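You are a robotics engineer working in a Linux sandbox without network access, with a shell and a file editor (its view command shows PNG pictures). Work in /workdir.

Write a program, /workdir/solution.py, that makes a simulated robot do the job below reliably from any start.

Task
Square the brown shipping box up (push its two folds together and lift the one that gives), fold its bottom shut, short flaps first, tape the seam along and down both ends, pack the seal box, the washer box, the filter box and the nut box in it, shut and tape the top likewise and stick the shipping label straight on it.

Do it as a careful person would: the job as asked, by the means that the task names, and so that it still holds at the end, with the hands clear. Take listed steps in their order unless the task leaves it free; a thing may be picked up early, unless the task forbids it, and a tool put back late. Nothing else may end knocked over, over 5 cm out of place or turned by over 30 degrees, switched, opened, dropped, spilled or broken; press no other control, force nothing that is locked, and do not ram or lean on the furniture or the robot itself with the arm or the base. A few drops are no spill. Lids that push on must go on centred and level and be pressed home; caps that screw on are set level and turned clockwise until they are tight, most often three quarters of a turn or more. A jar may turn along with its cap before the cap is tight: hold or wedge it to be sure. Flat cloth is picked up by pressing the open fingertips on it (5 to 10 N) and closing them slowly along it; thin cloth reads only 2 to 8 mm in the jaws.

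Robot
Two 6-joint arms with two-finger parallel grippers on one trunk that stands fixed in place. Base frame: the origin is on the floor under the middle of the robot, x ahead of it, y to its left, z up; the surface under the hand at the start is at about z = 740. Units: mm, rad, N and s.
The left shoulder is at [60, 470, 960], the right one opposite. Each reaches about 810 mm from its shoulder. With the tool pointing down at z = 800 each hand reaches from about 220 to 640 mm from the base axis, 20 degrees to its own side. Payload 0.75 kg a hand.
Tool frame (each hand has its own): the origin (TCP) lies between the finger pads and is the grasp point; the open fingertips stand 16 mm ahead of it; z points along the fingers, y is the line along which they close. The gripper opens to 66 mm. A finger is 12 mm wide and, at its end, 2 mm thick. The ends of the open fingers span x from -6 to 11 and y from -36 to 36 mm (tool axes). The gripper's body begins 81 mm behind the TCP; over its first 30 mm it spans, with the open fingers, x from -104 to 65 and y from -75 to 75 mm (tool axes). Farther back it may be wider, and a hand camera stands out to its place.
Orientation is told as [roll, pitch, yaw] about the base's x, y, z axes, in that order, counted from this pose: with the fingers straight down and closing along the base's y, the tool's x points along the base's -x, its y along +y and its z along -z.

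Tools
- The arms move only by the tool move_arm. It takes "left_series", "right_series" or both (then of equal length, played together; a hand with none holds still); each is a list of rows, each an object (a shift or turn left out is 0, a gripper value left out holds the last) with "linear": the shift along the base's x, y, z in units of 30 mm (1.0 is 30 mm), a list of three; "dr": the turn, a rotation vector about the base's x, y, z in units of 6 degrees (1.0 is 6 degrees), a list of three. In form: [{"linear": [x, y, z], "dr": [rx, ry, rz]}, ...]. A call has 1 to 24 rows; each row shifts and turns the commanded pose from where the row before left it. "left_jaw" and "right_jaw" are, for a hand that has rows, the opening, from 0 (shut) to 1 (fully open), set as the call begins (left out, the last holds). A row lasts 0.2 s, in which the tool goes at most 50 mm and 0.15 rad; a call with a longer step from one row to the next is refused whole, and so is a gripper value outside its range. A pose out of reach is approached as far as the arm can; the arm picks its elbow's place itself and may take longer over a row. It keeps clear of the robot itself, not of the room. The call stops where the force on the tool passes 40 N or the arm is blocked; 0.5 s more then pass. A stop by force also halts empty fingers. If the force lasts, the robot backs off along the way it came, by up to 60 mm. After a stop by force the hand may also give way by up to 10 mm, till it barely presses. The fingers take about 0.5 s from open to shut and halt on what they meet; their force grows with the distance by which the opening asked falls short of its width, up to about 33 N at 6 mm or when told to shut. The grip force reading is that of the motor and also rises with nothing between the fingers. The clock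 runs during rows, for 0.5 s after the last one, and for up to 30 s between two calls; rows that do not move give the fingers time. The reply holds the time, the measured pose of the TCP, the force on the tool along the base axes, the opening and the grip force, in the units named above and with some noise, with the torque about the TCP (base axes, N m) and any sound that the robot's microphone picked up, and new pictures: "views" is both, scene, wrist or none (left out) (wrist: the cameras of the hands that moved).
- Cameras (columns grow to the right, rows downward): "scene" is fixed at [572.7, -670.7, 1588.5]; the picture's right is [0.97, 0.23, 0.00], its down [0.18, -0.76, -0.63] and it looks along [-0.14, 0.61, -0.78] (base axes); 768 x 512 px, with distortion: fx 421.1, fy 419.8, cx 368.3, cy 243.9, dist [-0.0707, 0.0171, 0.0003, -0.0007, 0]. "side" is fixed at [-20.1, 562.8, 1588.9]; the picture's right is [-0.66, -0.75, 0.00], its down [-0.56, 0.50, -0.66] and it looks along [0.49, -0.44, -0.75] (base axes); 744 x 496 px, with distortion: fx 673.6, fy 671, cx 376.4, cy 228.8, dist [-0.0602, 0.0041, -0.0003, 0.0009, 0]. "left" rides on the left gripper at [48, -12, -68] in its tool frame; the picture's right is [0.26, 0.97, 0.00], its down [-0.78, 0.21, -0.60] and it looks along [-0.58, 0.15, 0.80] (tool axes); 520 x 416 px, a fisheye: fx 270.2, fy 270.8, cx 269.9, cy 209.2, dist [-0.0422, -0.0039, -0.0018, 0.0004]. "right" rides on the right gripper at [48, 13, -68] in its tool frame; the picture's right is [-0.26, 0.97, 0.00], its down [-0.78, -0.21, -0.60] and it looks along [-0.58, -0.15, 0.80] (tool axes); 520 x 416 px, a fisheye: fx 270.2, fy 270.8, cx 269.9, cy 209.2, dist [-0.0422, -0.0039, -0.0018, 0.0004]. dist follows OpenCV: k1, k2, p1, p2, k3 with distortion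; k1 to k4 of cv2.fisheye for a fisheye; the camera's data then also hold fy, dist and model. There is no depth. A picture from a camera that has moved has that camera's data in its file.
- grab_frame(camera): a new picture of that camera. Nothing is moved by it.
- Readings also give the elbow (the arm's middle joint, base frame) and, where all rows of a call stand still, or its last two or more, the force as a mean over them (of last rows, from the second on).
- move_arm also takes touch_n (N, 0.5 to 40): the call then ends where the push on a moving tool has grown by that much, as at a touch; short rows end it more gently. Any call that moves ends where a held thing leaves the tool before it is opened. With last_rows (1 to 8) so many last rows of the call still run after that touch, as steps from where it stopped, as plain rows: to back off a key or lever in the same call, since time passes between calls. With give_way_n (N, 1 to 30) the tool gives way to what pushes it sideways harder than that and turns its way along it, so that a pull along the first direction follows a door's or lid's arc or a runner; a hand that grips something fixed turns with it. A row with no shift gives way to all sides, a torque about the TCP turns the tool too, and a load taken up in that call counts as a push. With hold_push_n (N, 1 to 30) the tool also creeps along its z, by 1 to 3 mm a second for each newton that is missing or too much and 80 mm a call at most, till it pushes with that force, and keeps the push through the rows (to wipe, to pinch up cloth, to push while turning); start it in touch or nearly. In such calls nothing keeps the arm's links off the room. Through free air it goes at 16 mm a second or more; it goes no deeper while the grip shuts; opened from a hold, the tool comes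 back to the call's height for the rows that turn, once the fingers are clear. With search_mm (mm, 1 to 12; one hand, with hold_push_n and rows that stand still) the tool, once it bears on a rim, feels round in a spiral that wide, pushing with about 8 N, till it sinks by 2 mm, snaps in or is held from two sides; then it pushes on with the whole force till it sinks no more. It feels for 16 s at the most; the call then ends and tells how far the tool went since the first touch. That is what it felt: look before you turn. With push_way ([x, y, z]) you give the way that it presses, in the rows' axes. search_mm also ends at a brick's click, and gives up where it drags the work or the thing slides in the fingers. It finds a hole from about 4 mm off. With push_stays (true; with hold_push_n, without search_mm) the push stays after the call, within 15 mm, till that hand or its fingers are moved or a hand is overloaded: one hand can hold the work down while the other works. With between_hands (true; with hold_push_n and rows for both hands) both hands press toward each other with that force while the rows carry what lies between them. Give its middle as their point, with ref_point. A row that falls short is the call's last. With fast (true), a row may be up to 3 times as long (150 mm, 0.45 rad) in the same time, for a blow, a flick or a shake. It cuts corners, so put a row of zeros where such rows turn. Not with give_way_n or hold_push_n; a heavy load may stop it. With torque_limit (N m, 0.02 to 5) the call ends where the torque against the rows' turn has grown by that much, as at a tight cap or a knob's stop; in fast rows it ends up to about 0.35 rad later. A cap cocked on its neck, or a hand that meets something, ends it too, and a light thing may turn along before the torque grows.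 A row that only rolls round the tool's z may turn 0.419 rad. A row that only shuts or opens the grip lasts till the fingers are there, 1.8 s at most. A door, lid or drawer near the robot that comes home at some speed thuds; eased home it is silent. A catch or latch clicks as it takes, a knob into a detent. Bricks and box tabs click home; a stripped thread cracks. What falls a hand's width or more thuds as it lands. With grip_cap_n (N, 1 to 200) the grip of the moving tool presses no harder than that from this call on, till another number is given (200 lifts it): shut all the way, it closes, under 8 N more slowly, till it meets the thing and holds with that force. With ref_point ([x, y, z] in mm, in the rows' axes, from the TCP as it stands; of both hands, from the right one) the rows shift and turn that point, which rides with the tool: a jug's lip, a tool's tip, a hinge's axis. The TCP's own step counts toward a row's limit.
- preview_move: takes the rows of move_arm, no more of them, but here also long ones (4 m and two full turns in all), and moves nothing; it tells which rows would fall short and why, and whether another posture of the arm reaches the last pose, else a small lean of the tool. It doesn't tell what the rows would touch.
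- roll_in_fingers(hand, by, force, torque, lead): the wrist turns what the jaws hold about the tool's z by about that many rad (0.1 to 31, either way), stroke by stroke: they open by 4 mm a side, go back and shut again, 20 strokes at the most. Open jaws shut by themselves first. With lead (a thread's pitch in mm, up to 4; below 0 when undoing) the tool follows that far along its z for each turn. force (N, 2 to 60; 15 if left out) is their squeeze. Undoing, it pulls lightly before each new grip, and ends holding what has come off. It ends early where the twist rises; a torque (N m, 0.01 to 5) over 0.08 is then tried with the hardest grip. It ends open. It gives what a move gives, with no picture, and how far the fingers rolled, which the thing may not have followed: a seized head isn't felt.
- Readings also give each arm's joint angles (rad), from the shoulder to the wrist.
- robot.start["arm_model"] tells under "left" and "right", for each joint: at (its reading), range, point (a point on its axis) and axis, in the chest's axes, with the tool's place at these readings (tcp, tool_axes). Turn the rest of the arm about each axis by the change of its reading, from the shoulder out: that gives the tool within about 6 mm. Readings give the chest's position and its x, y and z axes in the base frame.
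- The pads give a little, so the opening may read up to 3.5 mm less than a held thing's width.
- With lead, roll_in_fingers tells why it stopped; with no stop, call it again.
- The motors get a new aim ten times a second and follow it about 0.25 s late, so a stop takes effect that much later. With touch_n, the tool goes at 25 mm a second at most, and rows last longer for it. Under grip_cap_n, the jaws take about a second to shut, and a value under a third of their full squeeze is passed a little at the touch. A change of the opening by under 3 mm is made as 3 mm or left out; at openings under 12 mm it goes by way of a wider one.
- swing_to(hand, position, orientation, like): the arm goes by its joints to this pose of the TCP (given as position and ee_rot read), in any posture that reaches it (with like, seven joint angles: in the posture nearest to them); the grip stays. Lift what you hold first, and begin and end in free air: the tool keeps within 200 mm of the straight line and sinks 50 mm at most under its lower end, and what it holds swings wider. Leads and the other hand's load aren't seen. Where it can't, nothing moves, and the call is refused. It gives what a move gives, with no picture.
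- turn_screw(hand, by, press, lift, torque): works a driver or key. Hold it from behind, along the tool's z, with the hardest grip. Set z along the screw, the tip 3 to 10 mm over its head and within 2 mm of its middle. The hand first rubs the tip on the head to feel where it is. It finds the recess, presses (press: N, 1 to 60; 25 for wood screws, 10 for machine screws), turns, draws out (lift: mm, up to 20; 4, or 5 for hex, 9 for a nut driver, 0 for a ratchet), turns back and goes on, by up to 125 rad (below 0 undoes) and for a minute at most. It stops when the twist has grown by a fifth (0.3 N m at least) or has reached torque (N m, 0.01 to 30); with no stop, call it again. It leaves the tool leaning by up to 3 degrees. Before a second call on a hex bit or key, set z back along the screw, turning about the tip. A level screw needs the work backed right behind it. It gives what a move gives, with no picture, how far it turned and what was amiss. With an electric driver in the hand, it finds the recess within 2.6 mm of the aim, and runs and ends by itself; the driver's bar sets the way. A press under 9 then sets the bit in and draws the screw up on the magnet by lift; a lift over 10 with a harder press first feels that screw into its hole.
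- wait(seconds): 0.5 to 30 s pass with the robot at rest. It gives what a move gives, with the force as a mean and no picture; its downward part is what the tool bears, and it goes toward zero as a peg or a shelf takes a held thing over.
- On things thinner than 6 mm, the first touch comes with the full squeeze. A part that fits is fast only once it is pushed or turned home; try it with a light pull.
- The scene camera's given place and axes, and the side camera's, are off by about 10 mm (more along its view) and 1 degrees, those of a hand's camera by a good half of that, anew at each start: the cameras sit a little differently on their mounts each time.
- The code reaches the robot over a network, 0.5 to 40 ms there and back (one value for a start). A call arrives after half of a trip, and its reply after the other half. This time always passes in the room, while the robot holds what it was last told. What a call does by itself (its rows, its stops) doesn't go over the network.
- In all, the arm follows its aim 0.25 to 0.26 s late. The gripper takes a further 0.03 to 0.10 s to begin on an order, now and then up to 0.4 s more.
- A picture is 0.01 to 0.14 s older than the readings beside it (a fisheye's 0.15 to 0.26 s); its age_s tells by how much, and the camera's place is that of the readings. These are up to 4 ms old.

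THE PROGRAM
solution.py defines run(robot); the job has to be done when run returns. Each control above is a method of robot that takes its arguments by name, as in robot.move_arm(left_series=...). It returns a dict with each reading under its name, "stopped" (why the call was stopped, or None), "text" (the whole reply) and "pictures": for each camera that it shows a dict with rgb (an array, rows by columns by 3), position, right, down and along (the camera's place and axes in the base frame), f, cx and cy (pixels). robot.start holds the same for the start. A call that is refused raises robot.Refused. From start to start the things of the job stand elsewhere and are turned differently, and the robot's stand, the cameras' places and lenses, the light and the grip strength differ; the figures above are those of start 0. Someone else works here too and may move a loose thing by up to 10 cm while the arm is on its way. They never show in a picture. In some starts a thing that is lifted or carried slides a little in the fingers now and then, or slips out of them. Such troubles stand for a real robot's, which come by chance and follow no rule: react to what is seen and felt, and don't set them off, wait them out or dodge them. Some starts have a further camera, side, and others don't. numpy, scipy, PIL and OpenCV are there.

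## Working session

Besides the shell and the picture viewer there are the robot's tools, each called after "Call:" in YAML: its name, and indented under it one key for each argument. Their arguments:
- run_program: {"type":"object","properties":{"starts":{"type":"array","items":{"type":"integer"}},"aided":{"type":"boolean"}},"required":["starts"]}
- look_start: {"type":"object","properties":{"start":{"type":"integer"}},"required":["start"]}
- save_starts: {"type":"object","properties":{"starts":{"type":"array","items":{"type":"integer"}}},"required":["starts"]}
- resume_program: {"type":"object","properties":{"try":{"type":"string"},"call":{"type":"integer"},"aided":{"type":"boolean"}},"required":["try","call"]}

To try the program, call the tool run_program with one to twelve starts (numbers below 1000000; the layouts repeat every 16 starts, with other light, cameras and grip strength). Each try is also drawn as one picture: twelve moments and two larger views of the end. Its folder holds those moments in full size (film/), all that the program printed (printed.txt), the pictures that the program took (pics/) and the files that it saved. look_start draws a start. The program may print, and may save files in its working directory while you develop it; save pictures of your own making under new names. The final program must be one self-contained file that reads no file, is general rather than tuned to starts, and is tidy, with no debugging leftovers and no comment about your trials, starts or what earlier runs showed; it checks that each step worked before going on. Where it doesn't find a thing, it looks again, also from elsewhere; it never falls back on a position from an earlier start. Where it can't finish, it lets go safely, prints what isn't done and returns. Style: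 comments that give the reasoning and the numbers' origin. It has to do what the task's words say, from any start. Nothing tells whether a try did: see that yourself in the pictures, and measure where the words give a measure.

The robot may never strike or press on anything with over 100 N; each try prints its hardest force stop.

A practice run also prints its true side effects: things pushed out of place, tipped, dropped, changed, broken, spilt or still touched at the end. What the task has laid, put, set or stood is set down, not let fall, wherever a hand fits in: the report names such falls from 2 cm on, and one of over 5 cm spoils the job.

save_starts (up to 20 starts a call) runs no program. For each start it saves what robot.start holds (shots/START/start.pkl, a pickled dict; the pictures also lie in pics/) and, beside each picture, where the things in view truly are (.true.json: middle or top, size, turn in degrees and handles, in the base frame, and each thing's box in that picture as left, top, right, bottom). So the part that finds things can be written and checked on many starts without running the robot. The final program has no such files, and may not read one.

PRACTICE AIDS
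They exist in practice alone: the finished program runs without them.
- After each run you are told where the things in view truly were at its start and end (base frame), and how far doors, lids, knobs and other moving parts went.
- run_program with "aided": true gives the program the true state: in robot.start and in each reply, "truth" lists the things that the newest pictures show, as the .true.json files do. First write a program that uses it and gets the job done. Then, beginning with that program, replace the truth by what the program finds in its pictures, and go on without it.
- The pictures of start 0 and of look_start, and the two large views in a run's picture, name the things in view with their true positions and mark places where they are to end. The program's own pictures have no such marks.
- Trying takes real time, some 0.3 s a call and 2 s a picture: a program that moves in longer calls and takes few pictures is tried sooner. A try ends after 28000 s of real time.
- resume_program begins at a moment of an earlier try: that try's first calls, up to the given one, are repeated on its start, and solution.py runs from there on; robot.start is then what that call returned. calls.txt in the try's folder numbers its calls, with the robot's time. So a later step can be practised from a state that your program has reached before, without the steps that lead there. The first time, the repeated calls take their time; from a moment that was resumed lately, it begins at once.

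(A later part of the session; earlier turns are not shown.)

```bash
cd /workdir && cat src/motion.py src/boxwork.py
```

```text
from geo import *

HANDS = ('left', 'right')
# How far each joint trails its command through friction (rad).
PLAY = vec(0.004, 0.010, 0.010, 0.003, 0.004, 0.003)
# The joints' stiffness (N m/rad), from how far each gives under a known load.
STIFFNESS = vec(80, 175, 220, 35, 150, 10)
TIP = vec(2, 0, 16)


def capped(v, limit):
    return v * min(1.0, limit / (np.linalg.norm(v) + 1e-9))


def tip_pose(point, R, local=(3, 0, 16)):
    return Pose(np.asarray(point, float) - R @ vec(*local), R)


class Rig:
    def __init__(self, robot):
        self.robot = robot
        self.reply = robot.start
        self.aim = {h: self.pose(h) for h in HANDS}
        self.lead = {h: np.zeros(6) for h in HANDS}
        self.heard = ''

    def pose(self, hand):
        R = Rotation.from_euler('xyz', self.reply[hand + '_ee_rot']).as_matrix() @ TOOL_DOWN
        return Pose(self.reply[hand + '_position'], R)

    def force(self, hand):
        return vec(*self.reply[hand + '_force'])

    def width(self, hand):
        return self.reply[hand + '_gripper_width']

    def joints(self, hand):
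        return np.delete(self.reply[hand + '_joint angles'], 2)

    def solve(self, hand, pose):
        return joints_for(hand, pose, np.sign(self.joints(hand)[4]))[0]

    def loaded(self, hand, pose, *loads):
        """What to command for the soft arm to stand at `pose` while it exerts (force, point of the tool) pairs."""
        q = self.solve(hand, pose)
        at, axes, points = forward(hand, q)
        torque = sum(np.cross(axes, at @ point - points) @ force / 1000 for force, point in loads)
        bent = forward(hand, q + torque / STIFFNESS)[0]
        return Pose(pose.p + bent.p - at.p, bent.R)

    def anchor(self, *hands):
        for hand in hands:
            self.aim[hand] = self.pose(hand)

    def _rows(self, hand, path):
        def command(pose, q, lead):
            shift = jacobian(hand, q) @ (PLAY * lead)
            return Pose(pose.p + 1000 * shift[:3], from_rotvec(shift[3:]) @ pose.R)

        q, lead = self.solve(hand, self.aim[hand]), self.lead[hand]
        at, rows = command(self.aim[hand], q, lead), []
        for pose in path:
            q_next = self.solve(hand, pose)
            lead, q = np.clip(lead + wrap(q_next - q) / 0.003, -1, 1), q_next
            to = command(pose, q, lead)
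            step, spin = to.p - at.p, rotvec(to.R @ at.R.T)
            step *= min(1, 49.5 / (np.linalg.norm(step) + 1e-9))
            spin *= min(1, 0.149 / (np.linalg.norm(spin) + 1e-9))
            rows.append({'linear': (step / 30).tolist(), 'dr': (np.degrees(spin) / 6).tolist()})
            at = Pose(at.p + step, from_rotvec(spin) @ at.R)
        self.aim[hand], self.lead[hand] = path[-1], lead
        return rows

    def play(self, paths, jaws=None, **options):
        """Runs lists of poses, one a row; returns why the robot stopped early, or None."""
        count = max(len(p) for p in paths.values())
        paths = {h: list(p) + [p[-1]] * (count - len(p)) for h, p in paths.items()}
        for first in range(0, count, 24):
            args = dict(options)
            for hand, path in paths.items():
                args[hand + '_series'] = self._rows(hand, path[first:first + 24])
                if jaws and hand in jaws:
                    args[hand + '_jaw'] = float(np.clip(jaws[hand] / 66, 0, 1))
            self.reply = self.robot.move_arm(**args)
            self.heard += str(self.reply.get('heard', ''))
            short = [key + ': ' + str(self.reply[key]) for key in self.reply if ' hand ' in key and 'reach' in key]
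            if self.reply['stopped'] or short:
                for hand in paths:
                    if self.reply['stopped']:
                        self.lead[hand] = np.zeros(6)
                    if self.reply['stopped'] or any(text.startswith(hand) for text in short):
                        self.anchor(hand)
                return self.reply['stopped'] or short[0]
        return None

    def move(self, left=None, right=None, step=30.0, jaws=None, rest=0, **options):
        """Straight moves through the given poses (one or a list a hand), both hands in step."""
        ways = {h: ([w] if isinstance(w, Pose) else list(w)) for h, w in zip(HANDS, (left, right)) if w is not None}
        for h in (jaws or {}):
            ways.setdefault(h, [self.aim[h]])
        paths = {h: [] for h in ways}
        at = {h: self.aim[h] for h in ways}
        for k in range(max(len(w) for w in ways.values())):
            to = {h: w[min(k, len(w) - 1)] for h, w in ways.items()}
            n = max(max(np.linalg.norm(to[h].p - at[h].p) / step,
                        np.linalg.norm(rotvec(to[h].R @ at[h].R.T)) / min(0.12, step / 150)) for h in ways)
            n = max(1, int(np.ceil(n - 1e-6)))
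            for h in ways:
                paths[h] += [at[h].towards(to[h], (i + 1) / n) for i in range(n)]
            at = to
        for h in ways:
            paths[h] += [at[h]] * rest
        return self.play(paths, jaws, **options)

    def travel(self, left=None, right=None, jaws=None, **options):
        """A move through free air with the joints turning evenly, which keeps the wrists from stretching straight."""
        ways = {h: ([w] if isinstance(w, Pose) else list(w)) for h, w in zip(HANDS, (left, right)) if w is not None}
        paths = {}
        for hand, way in ways.items():
            q = [self.solve(hand, pose) for pose in [self.aim[hand]] + way]
            path = []
            for a, b in zip(q, q[1:]):
                fine = [forward(hand, a + (b - a) * s)[0] for s in np.linspace(0, 1, 9)]
                need = max(max(np.linalg.norm(v.p - u.p) / 42, np.linalg.norm(rotvec(v.R @ u.R.T)) / 0.13)
                           for u, v in zip(fine, fine[1:]))
                n = max(1, int(np.ceil(max(8 * need, np.abs(b - a).max() / 0.2))))
                path += [forward(hand, a + (b - a) * (i + 1) / n)[0] for i in range(n)]
            paths[hand] = path
        return self.play(paths, jaws, **options)

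    def swing(self, hand, pose, bent):
        """Goes by the joints into the posture with the wrist bent the given way, which rows cannot change."""
        like = np.insert(joints_for(hand, pose, bent)[0], 2, 0.0)
        angles = Rotation.from_matrix(pose.R @ TOOL_DOWN).as_euler('xyz')
        self.reply = self.robot.swing_to(hand=hand, position=pose.p.tolist(), orientation=angles.tolist(),
                                         like=like.tolist())
        self.aim[hand], self.lead[hand] = pose, np.zeros(6)
        return self.reply['stopped']

    def reach(self, left=None, right=None, within=2.5, **options):
        """A move through free air, made good from the readings until the hands stand where they should."""
        goals = {h: (w if isinstance(w, Pose) else w[-1]) for h, w in zip(HANDS, (left, right)) if w is not None}
        stop = self.move(left, right, **options)
        for _ in range(3):
            self.anchor(*goals)
            off = {h: g for h, g in goals.items() if np.linalg.norm(self.pose(h).p - g.p) > within
                   or np.linalg.norm(rotvec(self.pose(h).R @ g.R.T)) > within / 100}
            if stop or not off:
                break
            stop = self.move(**off, step=10)
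        self.anchor(*goals)
        return stop

    def look(self, name):
        return Camera(self.robot.grab_frame(camera=name)['pictures'][name])

    def compliance(self, hand, pose, point=TIP):
        """How far (mm) a point of the tool gives for each newton on it."""
        at, axes, points = forward(hand, self.solve(hand, pose))
        J = np.cross(axes, at @ point - points).T
        return J @ (J / STIFFNESS).T / 1000

    def push(self, paths, forces, limit=18.0, gain=0.6, step=8.0, every=2):
        """Leads the fingertips along paths against a load. The expected forces are fed forward, and what the
        tips still lag behind is turned into more force, up to `limit` newtons."""
        trim = {h: np.zeros(3) for h in paths}
        count = len(next(iter(paths.values())))
        for first in range(0, count, every):
            ways = {}
            for h in paths:
                ways[h] = []
                for pose, force in list(zip(paths[h], forces[h]))[first:first + every]:
                    ways[h].append(self.loaded(h, pose, (capped(force + trim[h], limit), TIP)))
            stop = self.move(**ways, step=step)
            if stop:
                return stop
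            for h in paths:
                k = min(first + every, count) - 1
                lag = paths[h][k] @ TIP - self.pose(h) @ TIP
                # Joint friction takes up about 3 mm, which is no sign of a missing force.
                more = np.linalg.solve(self.compliance(h, paths[h][k]) + np.eye(3), lag)
                trim[h] = capped(forces[h][k] + trim[h] + gain * more, limit) - forces[h][k]
        return None
from motion import *

# The box: half sizes over the walls, flap length, and the hinges' places from its middle (mm).
HALF_L, HALF_W, HALF_H, FLAP, BOARD = 113.5, 78.5, 52.75, 76.0, 3.5
TABLE = 740.0
SPOT, SPOT_YAW = vec(395, -28), -32.0


def hand_axes(azimuth, dip, roll=0.0):
    return tool_axes(heading(azimuth, dip), heading(azimuth + 90)) @ turn(Z, roll)


def touching(point, normal, R, width=0.0):
    """Tool pose whose fingertips, `width` apart, just touch the plane through `point` with this outward normal."""
    reach = 6 * abs(R[:, 0] @ normal) + (2 + width / 2) * abs(R[:, 1] @ normal)
    return tip_pose(point + normal * reach, R, (2, 0, 16))


def clamp_pose(box, side, spot, across, prefer, squeeze, flip=1):
    """Open fingertips on an end wall: at `spot` and lined up along `across` (box axes), leaning towards `prefer`."""
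    out, y = box.R[:, 0] * side, box.R @ across
    lean = np.cross(y, out)
    angle = np.clip(np.arctan2(prefer @ lean, -prefer @ out), -0.8, 0.8)
    R = tool_axes(-out * np.cos(angle) + lean * np.sin(angle), y * flip)
    return touching(box @ vec(side * (HALF_L - squeeze), *spot), out, R)


def flap_pose(top, out, hinge, along, angle, radius, R, sink=0.0):
    """Fingertips on the outer face of a flap folded inward by `angle`; `out` and `hinge` are in the top's axes."""
    a = np.radians(angle)
    normal = np.cos(a) * out + np.sin(a) * Z
    point = hinge + along + radius * (np.cos(a) * Z - np.sin(a) * out) + (BOARD / 2 - sink) * normal
    return touching(top @ point, top.R @ normal, R)
```

```bash
cd /workdir && cat src/closing.py src/packing.py src/taping.py
```

```text
from boxwork import *

LONG_HINGE, SHORT_HINGE = vec(0, 76.75, -1.75), vec(111.75, 0, -5.75)
# The long flaps are worked a little off the middle, towards the left arm, which has less reach to spare.
ALONG = -20.0


def hinge_of(out):
    return out * (abs(out[0]) * SHORT_HINGE[0] + abs(out[1]) * LONG_HINGE[1]) + Z * (SHORT_HINGE[2] if out[0] else LONG_HINGE[2])


def flap_axes(out, angle):
    """Direction from hinge to edge, and outer normal, of a flap folded inward by `angle` (axes of the top)."""
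    a = np.radians(angle)
    return np.cos(a) * Z - np.sin(a) * out, np.cos(a) * out + np.sin(a) * Z


def short_pose(hand, angle):
    """Shut fingertips on the outer face of the short flap on that hand's side. The two grippers' racks lie along the
    seam, so the left hand, which has reach to spare, leans out of the way; both lean 10 degrees sideways, which lifts
    the bulky end of the camera mount over the upright long flaps."""
    out = -SIDE[hand] * X
    if hand == 'left':
        R = turn(X, -10) @ hand_axes(0, np.interp(angle, [90, 150], [62, 79]), 90)
    else:
        R = turn(X, 10) @ hand_axes(180, np.interp(angle, [90, 150], [81, 86]), 90)
    up, normal = flap_axes(out, angle)
    radius = np.interp(angle, [0, 50], [58, 46])
    return touching(hinge_of(out) + radius * up + BOARD / 2 * normal - SIDE[hand] * 16 * Y, normal, R)


def long_pose(hand, angle):
    """Shut fingertips on the outer face of the long flap on that hand's side."""
    out = SIDE[hand] * Y
    R = hand_axes(5, 61) if hand == 'left' else hand_axes(95, 56)
    up, normal = flap_axes(out, angle)
    radius = np.interp(angle, [30, 90], [62, 48])
    return touching(hinge_of(out) + ALONG * X + radius * up + BOARD / 2 * normal, normal, R)


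def pinch_pose(angle):
    """Left hand astride the far flap."""
    upright = Pose([ALONG - 3, 76.75, 50], hand_axes(0, np.interp(angle, [-25, -10], [55, 68])))
    return upright.turned(turn(X, angle), LONG_HINGE)


def back_stop(gap):
    return touching(vec(ALONG, -HALF_W - gap, -16), -Y, hand_axes(90, 57))


def crease_force(angle, rest, full):
    """A crease is elastic over the first 45 degrees and then yields at about the same moment."""
    return full * np.clip((angle - rest) / 35, 0, 1)


def fold_short_flaps(rig, top, rests, depth):
    at = lambda angle: {h: top[h] @ short_pose(h, angle[h]) for h in HANDS}
    start = at({h: rests[h] - 16 for h in HANDS})
    rig.travel(**{h: p.shifted(55 * Z) for h, p in start.items()}, jaws={h: 0 for h in HANDS})
    rig.reach(**{h: p.shifted(35 * Z) for h, p in start.items()})
    rig.reach(**start, step=12)
    angles = {h: np.r_[np.linspace(rests[h] - 4, depth, 14), depth, depth] for h in HANDS}
    paths = {h: [top[h] @ short_pose(h, a) for a in angles[h]] for h in HANDS}
    forces = {h: [-top[h].R @ flap_axes(-SIDE[h] * X, a)[1] * crease_force(a, rests[h], 7) for a in angles[h]]
              for h in HANDS}
    rig.push(paths, forces, limit=15)
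    rig.note('deep')
    rig.robot.wait(seconds=6)
    rig.move(**{h: [top[h] @ short_pose(h, 120), top[h] @ short_pose(h, 90), (top[h] @ short_pose(h, 90)).shifted(85 * Z)] for h in HANDS}, step=15)


def pinch_far_flap(rig, top, angle):
    pose = top @ pinch_pose(angle)
    clear = pose.shifted(55 * top.R @ flap_axes(Y, angle)[0])
    rig.travel(left=clear.shifted(max(0, top.p[2] + 115 - clear.p[2]) * Z), jaws={'left': 44})
    rig.reach(left=clear)
    rig.reach(left=pose, step=15)
    rig.move(jaws={'left': 0}, rest=3)


def leave_far_flap(rig, top, angle):
    rig.move(jaws={'left': 40}, rest=2)
    rig.anchor('left')
    clear = rig.aim['left'].shifted(55 * top.R @ flap_axes(Y, angle)[0])
    rig.move(left=[clear, clear.shifted(max(0, top.p[2] + 115 - clear.p[2]) * Z)], step=20)


def fold_near_flap(rig, top, rest):
    """The left hand holds the far flap. It gives by a centimetre, and the box with it, so the right hand follows."""
    T, across = top['right'], top['right'].R[:, 1]
    hold = rig.pose('left')
    start = T @ long_pose('right', rest - 14)
    beside = start.shifted(-across * np.interp(rest, [-30, 0], [30, 5]))
    rig.travel(right=beside.shifted((T.p[2] + 115 - beside.p[2]) * Z), jaws={'right': 0})
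    rig.reach(right=[beside, start], step=20)
    angle, shift = rest - 8, 0.0
    for _ in range(16):
        to = min(90, angle + 15)
        force = -T.R @ flap_axes(-Y, to)[1] * crease_force(to, rest, 9)
        rig.move(right=rig.loaded('right', (T @ long_pose('right', to)).shifted(shift * across), (force, TIP)),
                 left=rig.loaded('left', hold, (-across * (force @ across), np.zeros(3))), step=8)
        shift = (rig.pose('left').p - hold.p) @ across
        _, y, z = T.inv() @ (rig.pose('right') @ TIP) - hinge_of(-Y) - shift * Y
        angle = np.degrees(np.arctan2(y, z) + np.arcsin(min(1, 6 / np.hypot(y, z))))
        rig.note('near to %.0f a %.0f shift %.0f' % (to, angle, shift))
        if to == 90:
            break
    rig.robot.wait(seconds=2)
    rig.move(right=[(T @ long_pose('right', a)).shifted(shift * across) for a in (70, 45, 20)]
             + [(T @ back_stop(30)).shifted(70 * Z)], left=hold, step=15)


def fold_far_flap(rig, top, rest):
    """The right hand, which is stiff that way, backs the near wall."""
    T, across = top['left'], top['left'].R[:, 1]
    start = T @ long_pose('left', rest - 16)
    beside = start.shifted(across * np.interp(rest, [-30, 0], [25, 5]))
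    rig.travel(left=beside.shifted((T.p[2] + 115 - beside.p[2]) * Z), right=(top['right'] @ back_stop(25)).shifted(30 * Z),
               jaws={'left': 0, 'right': 60})
    rig.reach(left=[beside, start], right=top['right'] @ back_stop(15), step=20)
    rig.move(right=top['right'] @ back_stop(-3), step=6)
    angles = np.r_[np.arange(rest - 4, 85, 11), 90, 90, 90]
    rig.push({'left': [T @ long_pose('left', a) for a in angles]},
             {'left': [-T.R @ flap_axes(Y, a)[1] * crease_force(a, rest, 8) for a in angles]}, limit=15, every=1)
    rig.note('far down')
    rig.robot.wait(seconds=2)
    rig.move(left=[T @ long_pose('left', a) for a in (75, 55, 35)] + [(T @ long_pose('left', 25)).shifted(40 * Z)], step=15)
    rig.move(right=(top['right'] @ back_stop(50)).shifted(70 * Z))
from closing import *

ITEMS = {'seal': (75, 56, 36), 'washer': (80, 50, 40), 'filter': (70, 45, 34), 'nut': (80, 52, 38)}
FLOOR = -98.5
# x, y, height of the underside over the floor, azimuth, lean, dip of the fingers, grip's place along the item
SLOTS = {'seal': (23, -32, 0, -90, -6, 76, 0), 'washer': (0, 41, 0, 0, 15, 76, 0),
         'filter': (-34, -32, 3, -90, 6, 76, 0), 'nut': (0, -28, 36, -90, 0, 76, 0)}
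PACKING_SPOT = vec(380, -5)


def item_grip(name):
    """The hand in the axes of an item, whose origin is the middle of its top."""
    dip, along = SLOTS[name][5:]
    return tip_pose(vec(along, 0, -13), hand_axes(0, dip), TIP)


def slot_pose(name):
    x, y, lift, azimuth, lean = SLOTS[name][:5]
    _, width, height = ITEMS[name]
    level = Pose([x, y, FLOOR + lift + height + 2], turn(Z, azimuth))
    lean *= np.sign(level.R[:, 0] @ (X + Y))
    return level @ Pose().turned(turn(X, lean), vec(0, -np.sign(lean) * width / 2, -height))


def pick_pose(item, name):
    """Of the two ways round and a few leans, the grip that is most upright and well within reach."""
    def cost(pose, lean):
        q, spare = joints_for('left', pose.shifted(40 * Z))
        return abs(lean) + 2 * max(0, 15 - spare) + 3 * abs(q[5])

    options = [(item @ Pose(R=turn(Z, way) @ turn(X, lean)) @ item_grip(name), lean)
               for way in (0, 180) for lean in (0, 5, -5, 10, -10, 15, -15)]
    return min(options, key=lambda option: cost(*option))[0]


def over_flaps(pose):
    return Pose([*pose.p[:2], TABLE + 222], pose.R)


def pick_item(rig, grip):
    back = lambda d: grip.shifted(d * Z)
    rig.reach(left=back(25), within=1.5, jaws={'left': 66})
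    rig.reach(left=grip, step=8)
    rig.move(jaws={'left': 0}, rest=4, grip_cap_n=14)
    rig.move(left=back(50), step=15)


def place_item(rig, top, name):
    slot = top @ slot_pose(name) @ item_grip(name)
    rig.reach(left=slot.shifted(55 * Z), step=20)
    rig.reach(left=slot, step=8, within=2)
    rig.move(jaws={'left': rig.width('left') + 8}, rest=3)
    rig.move(left=[slot @ Pose(-25 * Z), over_flaps(slot @ Pose(-25 * Z))], step=25)
from closing import *

# The gun's axes: origin in the roller's middle, x away from the handle, y towards the roll, z along the axles.
GUN_GRIP = Pose([-190, 33, -3], tool_axes(heading(0, 52), -Y))


def gun_at(x, z, tilt, y=0.0):
    """The gun in the top's axes with its roller across the seam; at tilt 0 the handle stands straight up."""
    forward = heading(0, 90 - tilt)
    return Pose([x, y, z], np.column_stack([forward, np.cross(-Y, forward), -Y]))


def straddle(z, x=-82.0):
    """Open fingertips on both long flaps, astride the seam at the left end."""
    return tip_pose(vec(x, 0, z + 2.7), hand_axes(0, 63), TIP)


def side_hold(z):
    """Shut fingertips on the far flap, clear of the tape's track."""
    return tip_pose(vec(-75, 60, z), hand_axes(-60, 48, -90), TIP)


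def hold_flaps(rig, top):
    rig.travel(left=top @ straddle(95), jaws={'left': 66})
    rig.reach(left=top @ straddle(58))
    for z, force in ((25, 6), (0, 12)):
        rig.move(left=rig.loaded('left', top @ straddle(z), (-force * Z, TIP)), step=6)


def take_gun(rig, gun):
    grip = gun @ GUN_GRIP
    rig.reach(right=grip.shifted(40 * Z), jaws={'right': 55})
    rig.reach(right=grip, step=10)
    rig.move(jaws={'right': 0}, rest=4, grip_cap_n=200)
    rig.move(right=grip.shifted(50 * Z), step=12)


def roll(rig, top, grip, points, step=6):
    for p in points:
        rig.move(right=top @ gun_at(*p) @ grip, step=step)
        rig.gunlog(top, grip)


def lay_tape(rig, top, grip):
    T = top['right']
    rig.reach(right=T @ gun_at(148, -57, 0) @ grip)
    roll(rig, T, grip, [(110, -57, 0), (78, -57, 0), (78, -35, 0, -3), (90, -15, 0, -4), (100, 8, 0, -4), (98, 14, 5, -4),
                        (85, -6, 10, -6), (40, -6, 15, -8), (-10, -6, 20, -8)])
    L = top['left']
    rig.move(left=L @ straddle(25, -95), step=8)
    rig.anchor('left')
    rig.move(left=L @ side_hold(30), jaws={'left': 0})
    rig.reach(left=L @ side_hold(15))
    rig.move(left=rig.loaded('left', L @ side_hold(0), (-9 * Z, TIP)), step=6)
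    roll(rig, T, grip, [(-50, -8, 25, -8), (-95, -8, 35, -8), (-125, -6, 45, -8), (-147, 2, 53, -3), (-147, -10, 53, -2),
                        (-115, -10, 53, -2), (-88, -10, 53, -2), (-88, -45, 53, -2), (-150, -48, 45, -2)])
    roll(rig, T, grip, [(-160, 30, 30), (-160, 75, 25)], step=15)
```

```bash
cd /workdir && cat dev.py tools.py
```

```text
import sys, pickle, os, builtins
sys.path.insert(0,'/workdir/src')
from motion import *
np.set_printoptions(precision=1,suppress=True,linewidth=200)
_log=open('log.txt','a') if os.path.exists('.link') else sys.stdout
def P(*a): builtins.print(*a,file=_log,flush=True)
def f1(v): return '['+' '.join('%.1f'%x for x in v)+']'
def f0(v): return '['+' '.join('%.0f'%x for x in v)+']'
def st(rig,tag='',hands=HANDS):
    for h in hands:
        m=rig.pose(h);c=rig.aim[h]
        P(tag,h[0],'t%.0f'%rig.reply['t'],f0(m.p),'e',f1(m.p-c.p),'%.1f'%np.degrees(np.linalg.norm(rotvec(m.R@c.R.T))),'F',f0(rig.force(h)),'w%.1f'%rig.width(h),'q5 %.2f'%rig.joints(h)[4])
    extra(rig)
def extra(rig):
    skip=('t:','left_','right_','chest','right joints','left joints')
    for l in rig.reply['text'].split('\n'):
        if not l.startswith(skip): P('   >>',l[:200])
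def things(r): return {t['name'].replace('brown shipping box ',''):t for t in r.get('truth',[])}
def boxst(r,tag=''):
    T=things(r)
    nm=lambda k:(k[0]+'W' if k.endswith('wall') else k[0]+k.split()[1][0])
    s=' '.join('%s=%.0f'%(nm(k),T[k]['now']) for k in sorted(T,key=lambda k:nm(k)[1] if 'now' in T[k] else '') if 'now' in T[k])
    b=T.get('brown shipping box',{})
    P('   BOX',tag,b.get('centre'),b.get('yaw'),b.get('tilt'),s)
def save_state(rig,name='end',**more):
    pickle.dump(dict(aim={h:(rig.aim[h].p,rig.aim[h].R) for h in HANDS},lead=rig.lead,t=rig.reply['t'],more=more),open(name+'.pkl','wb'))
def load_state(rig,run,name='end'):
    s=pickle.load(open(f'/workdir/runs/{run}/{name}.pkl','rb'))
    rig.aim={h:Pose(*s['aim'][h]) for h in HANDS}; rig.lead=s['lead']
    return s['more']
def spat(az,dip,sgn,w=66):
    z=heading(az,dip); up=heading(az,dip-90)
    return tool_axes(z,sgn*up), vec(2,-sgn*(w/2+1),16)
def boxpts(x0,x1,y0,y1,z0,z1): return [(x,y,z) for x in (x0,(x0+x1)/2,x1) for y in (y0,(y0+y1)/2,y1) for z in (z0,z1)]
BODY=np.array(boxpts(-20,20,-75,75,-107,-81)+boxpts(-32,22,-28,28,-140,-107)+boxpts(-30,30,-30,30,-230,-140)+boxpts(-30,30,-30,30,-200,-170)+boxpts(-110,-55,-25,25,-145,-98)+boxpts(42,66,-25,25,-92,-66),float)
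def feas(hand,pose,bent=1):
    q,sp=joints_for(hand,pose,bent)
    W=pose@BODY
    plat=np.min(np.maximum(W[:,0]-170,W[:,2]-833))
    return 'q '+' '.join('%.2f'%v for v in q)+' lim %.2f spare %.0f plat %.0f low %.0f'%(min((q-JOINT_LOW).min(),(JOINT_HIGH-q).min()),sp,plat,W[:,2].min()-740)
def rep(rig,tag,loc={}):
    P(tag,' '.join('%s %s F%s'%(h[0].upper(),f1(rig.pose(h)@loc[h]),f0(rig.force(h))) for h in loc)); extra(rig); bx(rig)
def bx(rig):
    T=things(rig.reply); b=T.get('brown shipping box',{})
    P('     ',b.get('centre'),b.get('yaw'),b.get('tilt'),' '.join('%s=%.0f'%(k[0]+k.split()[1][0],T[k]['now']) for k in sorted(T,key=lambda k:(k.split()+[''])[1]+k) if 'now' in T[k] and (abs(T[k]['now'])>.5)))
CAM={h:Pose([48,-12.5*SIDE[h],-68],Rotation.from_matrix(np.column_stack([[0.26*SIDE[h],0.966,0],[-0.776,0.207*SIDE[h],-0.596],[-0.576,0.154*SIDE[h],0.803]])).as_matrix()) for h in HANDS}
def view_pose(hand,eye,target,R):
    """tool of orientation R placed so that its camera is at eye"""
    return Pose(np.asarray(eye,float)-R@CAM[hand].p,R)
from boxwork import *
def true_box(rig,look=True):
    if look:
        rig.robot.grab_frame(camera='side'); rig.robot.grab_frame(camera='scene'); rig.reply=rig.robot.wait(seconds=0.5)
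    T=things(rig.reply); T['front wall']=T.get('brown shipping box')
    m={'front wall':(0,-76.75,0),'back wall':(0,76.75,0),'left wall':(111.75,0,0),'right wall':(-111.75,0,0)}
    for w,(x,y,h) in {'front':(0,-76.75,51),'back':(0,76.75,51),'left':(111.75,0,47),'right':(-111.75,0,47)}.items():
        for e,s in (('top',1),('bottom',-1)):
            t=T.get(f'{w} {e} flap')
            if t:
                a=np.radians(t['now']); o=unit([x,y,0]); m[f'{w} {e} flap']=vec(x,y,s*h)+38*(np.cos(a)*s*Z-np.sin(a)*o)
    ks=[k for k in m if T.get(k)]
    A=np.array([m[k] for k in ks],float); Bp=np.array([T[k]['centre'] for k in ks],float)
    R=Rotation.align_vectors(Bp-Bp.mean(0),A-A.mean(0))[0].as_matrix()
    B=Pose(Bp.mean(0)-R@A.mean(0),R)
    P('   truebox',f1(B.p),'L',np.round(R[:,0],2).tolist(),'H',np.round(R[:,2],2).tolist(),'n',len(ks),'res %.1f'%np.abs(B@A-Bp).max())
    return B
def true_top(B):
    d=B.R[:,0]*np.sign(-B.R[1,0]); return Pose(B.p+HALF_H*Z,turn(Z,np.degrees(np.arctan2(d[1],d[0]))))
def check(hand,path,bent=1):
    Q=[joints_for(hand,p,bent) for p in path]; q=np.array([a for a,b in Q]); W=np.vstack([p@BODY for p in path])
    return '%s spare %.0f q3 %.2f..%.2f q4 %.2f..%.2f q5 %.2f..%.2f plat %.0f low %.0f'%(hand,min(b for a,b in Q),q[:,3].min(),q[:,3].max(),q[:,4].min(),q[:,4].max(),q[:,5].min(),q[:,5].max(),np.maximum(W[:,0]-170,W[:,2]-833).min(),W[:,2].min())
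def true_box(rig,look=True):
    """box pose from the truth, shear taken out"""
    if look:
        rig.robot.grab_frame(camera='side'); rig.robot.grab_frame(camera='scene'); rig.reply=rig.robot.wait(seconds=0.5)
    T=things(rig.reply); T['front wall']=T.get('brown shipping box')
    th=np.radians(T['left wall']['now'] if T.get('left wall') else 180-T['back wall']['now'] if T.get('back wall') else 90)
    w=vec(-np.cos(th),np.sin(th),0); nl=vec(np.sin(th),np.cos(th),0)
    ctr={'front':-76.75*w,'back':76.75*w,'left':111.75*X,'right':-111.75*X}; out={'front':-Y,'back':Y,'left':nl,'right':-nl}
    m={k+' wall':c for k,c in ctr.items()}
    for k,h in {'front':51,'back':51,'left':47,'right':47}.items():
        for e,s in (('top',1),('bottom',-1)):
            t=T.get(f'{k} {e} flap')
            if t:
                a=np.radians(t['now']); m[f'{k} {e} flap']=ctr[k]+s*h*Z+38*(np.cos(a)*s*Z-np.sin(a)*out[k])
    ks=[k for k in m if T.get(k)]
    A=np.array([m[k] for k in ks],float); Bp=np.array([T[k]['centre'] for k in ks],float)
    R=Rotation.align_vectors(Bp-Bp.mean(0),A-A.mean(0))[0].as_matrix()
    B=Pose(Bp.mean(0)-R@A.mean(0),R); B.shear=np.degrees(th)
    P('   box',f0(B.p),'az %.1f'%np.degrees(np.arctan2(R[1,0],R[0,0])),'H',np.round(R[:,2],2).tolist(),'sh %.0f'%B.shear,' '.join('%s=%.0f'%(k[0]+k.split()[1][0],T[k]['now']) for k in sorted(T,key=lambda k:(k.split()+[''])[1]+k) if k.endswith('flap') and abs(T[k]['now'])>.5))
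    return B
def _surf(x0,x1,y0,y1,z0,z1,d=8):
    g=np.stack(np.meshgrid(*[np.linspace(a,b,int((b-a)/d)+2) for a,b in ((x0,x1),(y0,y1),(z0,z1))],indexing='ij'),-1).reshape(-1,3)
    return g[(g[:,0]==x0)|(g[:,0]==x1)|(g[:,1]==y0)|(g[:,1]==y1)|(g[:,2]==z0)|(g[:,2]==z1)]
HULL=np.vstack([_surf(-20,20,-75,75,-107,-81),_surf(-32,22,-28,28,-140,-107),_surf(-30,30,-30,30,-230,-140),_surf(-110,-55,-25,25,-145,-98),_surf(42,66,-25,25,-92,-66)])
def fingers(w):
    return np.array([(2+sx*(6+0.17*(16-z)),sy*(w/2+k*(2+0.27*(16-z))),z) for z in np.arange(16,-82,-8) for sx in (-1,0,1) for sy in (-1,1) for k in (0,1)])
def hull(pose,w=66): return pose@np.vstack([HULL,fingers(w)])
def gap(A,B):
    from scipy.spatial import cKDTree
    return cKDTree(A).query(B)[0].min()
class DRig(Rig):
    """logs command and readings for a stiffness fit"""
    def play(self,paths,jaws=None,**o):
        r=Rig.play(self,paths,jaws,**o)
        if r: P('   STOP',r)
        with open('moves.pkl','ab') as f:
            for h in paths: pickle.dump((h,self.aim[h].p,self.aim[h].R,self.lead[h],self.pose(h).p,self.pose(h).R,self.joints(h),self.force(h),self.reply[h+'_moment'],r),f)
        return r
def lagger(rig,T):
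    def lag(tag): P(tag,' '.join('%s @%s e%s F%s'%(h[0],f0(T.inv()@(rig.pose(h)@vec(2,0,16))),f0(T.R.T@(rig.pose(h).p-rig.aim[h].p)),f0(T.R.T@rig.force(h))) for h in HANDS)); extra(rig); true_box(rig,False)
    return lag
def look_pose(hand,target,dist,az,dip,roll=0):
    """tool pose whose camera looks at target from that direction, picture upright-ish (tool closing axis level)"""
    R=hand_axes(az,dip,roll); c=R@CAM[hand].R[:,2]
    return view_pose(hand,np.asarray(target,float)-dist*c,target,R)
def true_state(rig,look=True):
    B=true_box(rig,look); T=true_top(B); I=things(rig.reply); up='top' if T.p[2]<880 else 'bottom'; A={}
    for k,t in I.items():
        if k.endswith(up+' flap'):
            c=T.inv()@vec(*t['centre'])
            A[('near' if c[1]<0 else 'far') if k.split()[0] in('front','back') else ('left' if c[0]<0 else 'right')]=t['now']
    return T,A
def _note(self,tag):
    P(tag,' '.join('%s e%s F%s'%(h[0],f0(self.pose(h).p-self.aim[h].p),f0(self.force(h))) for h in HANDS))
    try: true_box(self,False)
    except Exception as e: pass
Rig.note=_note
def slabs(A,items=()):
    """(name, pose, half sizes) in the top frame"""
    from closing import hinge_of,flap_axes
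    S=[]
    for k,o in {'left':-X,'right':X,'near':-Y,'far':Y}.items():
        t=np.cross(Z,o); half=113.5 if o[1] else 78.5
        S.append((k+'W',Pose(hinge_of(o)*[1,1,0]+vec(0,0,-52.75 if o[1] else -54.75),np.column_stack([t,Z,np.cross(t,Z)])),vec(half,52.75 if o[1] else 50.75,1.75)))
        if k in A:
            up,n=flap_axes(o,A[k]); S.append((k,Pose(hinge_of(o)+38*up,np.column_stack([t,up,np.cross(t,up)])),vec(111.5 if o[1] else 72.35,38,1.75)))
    return S+list(items)
def clear(pts,S):
    out={}
    for n,p,h in S:
        q=np.abs(p.inv()@pts)-h; out[n]=(np.linalg.norm(np.maximum(q,0),axis=1)+np.minimum(q.max(1),0)).min()
    return out
def cl(pts,S,skip=(),lim=25): return ' '.join('%s:%.0f'%(k,v) for k,v in clear(pts,S).items() if v<lim and k not in skip)
HULL=np.vstack([_surf(-20,20,-75,75,-107,-81,4),_surf(-32,22,-28,28,-140,-107),_surf(-30,30,-30,30,-230,-140),_surf(-110,-55,-25,25,-145,-98,4),_surf(42,66,-25,25,-92,-66,4)])
def fingers(w):
    return np.array([(2+sx*(6+0.17*(16-z)),sy*(w/2+k*(2+0.27*(16-z))),z) for z in np.arange(16,-82,-3) for sx in (-1,0,1) for sy in (-1,1) for k in (0,1)])
def _gunlog(self,T,G):
    import exp3; exp3.gunlog(self,T,G)
Rig.gunlog=_gunlog
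import json,pickle,sys
import numpy as np, cv2
def load(n): return pickle.load(open(f'/workdir/shots/{n}/start.pkl','rb'))
def truth(n):
    out={}
    import glob
    for f in glob.glob(f'/workdir/shots/{n}/pics/*.true.json'):
        for t in json.load(open(f))['things']: out.setdefault(t['name'],t)
    return out
def montage(ims,cols,scale=1.0):
    h=max(i.shape[0] for i in ims); w=max(i.shape[1] for i in ims)
    rows=(len(ims)+cols-1)//cols
    M=np.zeros((rows*h,cols*w,3),np.uint8)
    for k,i in enumerate(ims):
        M[(k//cols)*h:(k//cols)*h+i.shape[0],(k%cols)*w:(k%cols)*w+i.shape[1]]=i
    if scale!=1: M=cv2.resize(M,None,fx=scale,fy=scale,interpolation=cv2.INTER_AREA if scale<1 else cv2.INTER_CUBIC)
    return M
def save(p,rgb): cv2.imwrite(p,rgb[...,::-1])
def rd(p): return cv2.imread(p)[...,::-1].copy()
def label(im,t):
    im=im.copy(); cv2.putText(im,str(t),(4,16),0,0.55,(0,0,0),3); cv2.putText(im,str(t),(4,16),0,0.55,(255,255,0),1); return im
sys.path.insert(0,'/workdir/src')
from geo import *
def plane_view(cam,o,u,v,w,h,s):
    """o: top-left, u: right dir, v: down dir, s px/mm"""
    a,b=np.meshgrid(np.arange(int(w*s))/s,np.arange(int(h*s))/s)
    return cam.resample(np.asarray(o,float)+a[...,None]*np.asarray(u,float)+b[...,None]*np.asarray(v,float))
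def grid(im,s,x0,y0,sx=1,sy=1,d=20):
    im=im.copy(); o=im.copy()
    for k in range(0,int(im.shape[1]/s)+1,d):
        cv2.line(o,(int(k*s),0),(int(k*s),im.shape[0]),(0,255,255),1); cv2.putText(im,str(x0+sx*k),(int(k*s)+2,12),0,0.4,(255,255,0),1); cv2.putText(o,str(x0+sx*k),(int(k*s)+2,12),0,0.4,(255,255,0),1)
    for k in range(0,int(im.shape[0]/s)+1,d):
        cv2.line(o,(0,int(k*s)),(im.shape[1],int(k*s)),(0,255,255),1); cv2.putText(im,str(y0+sy*k),(2,int(k*s)+12),0,0.4,(255,255,0),1); cv2.putText(o,str(y0+sy*k),(2,int(k*s)+12),0,0.4,(255,255,0),1)
    return cv2.addWeighted(im,0.7,o,0.3,0)
def gamma(im,g=0.6): return (255*(im/255.)**g).astype(np.uint8)
```

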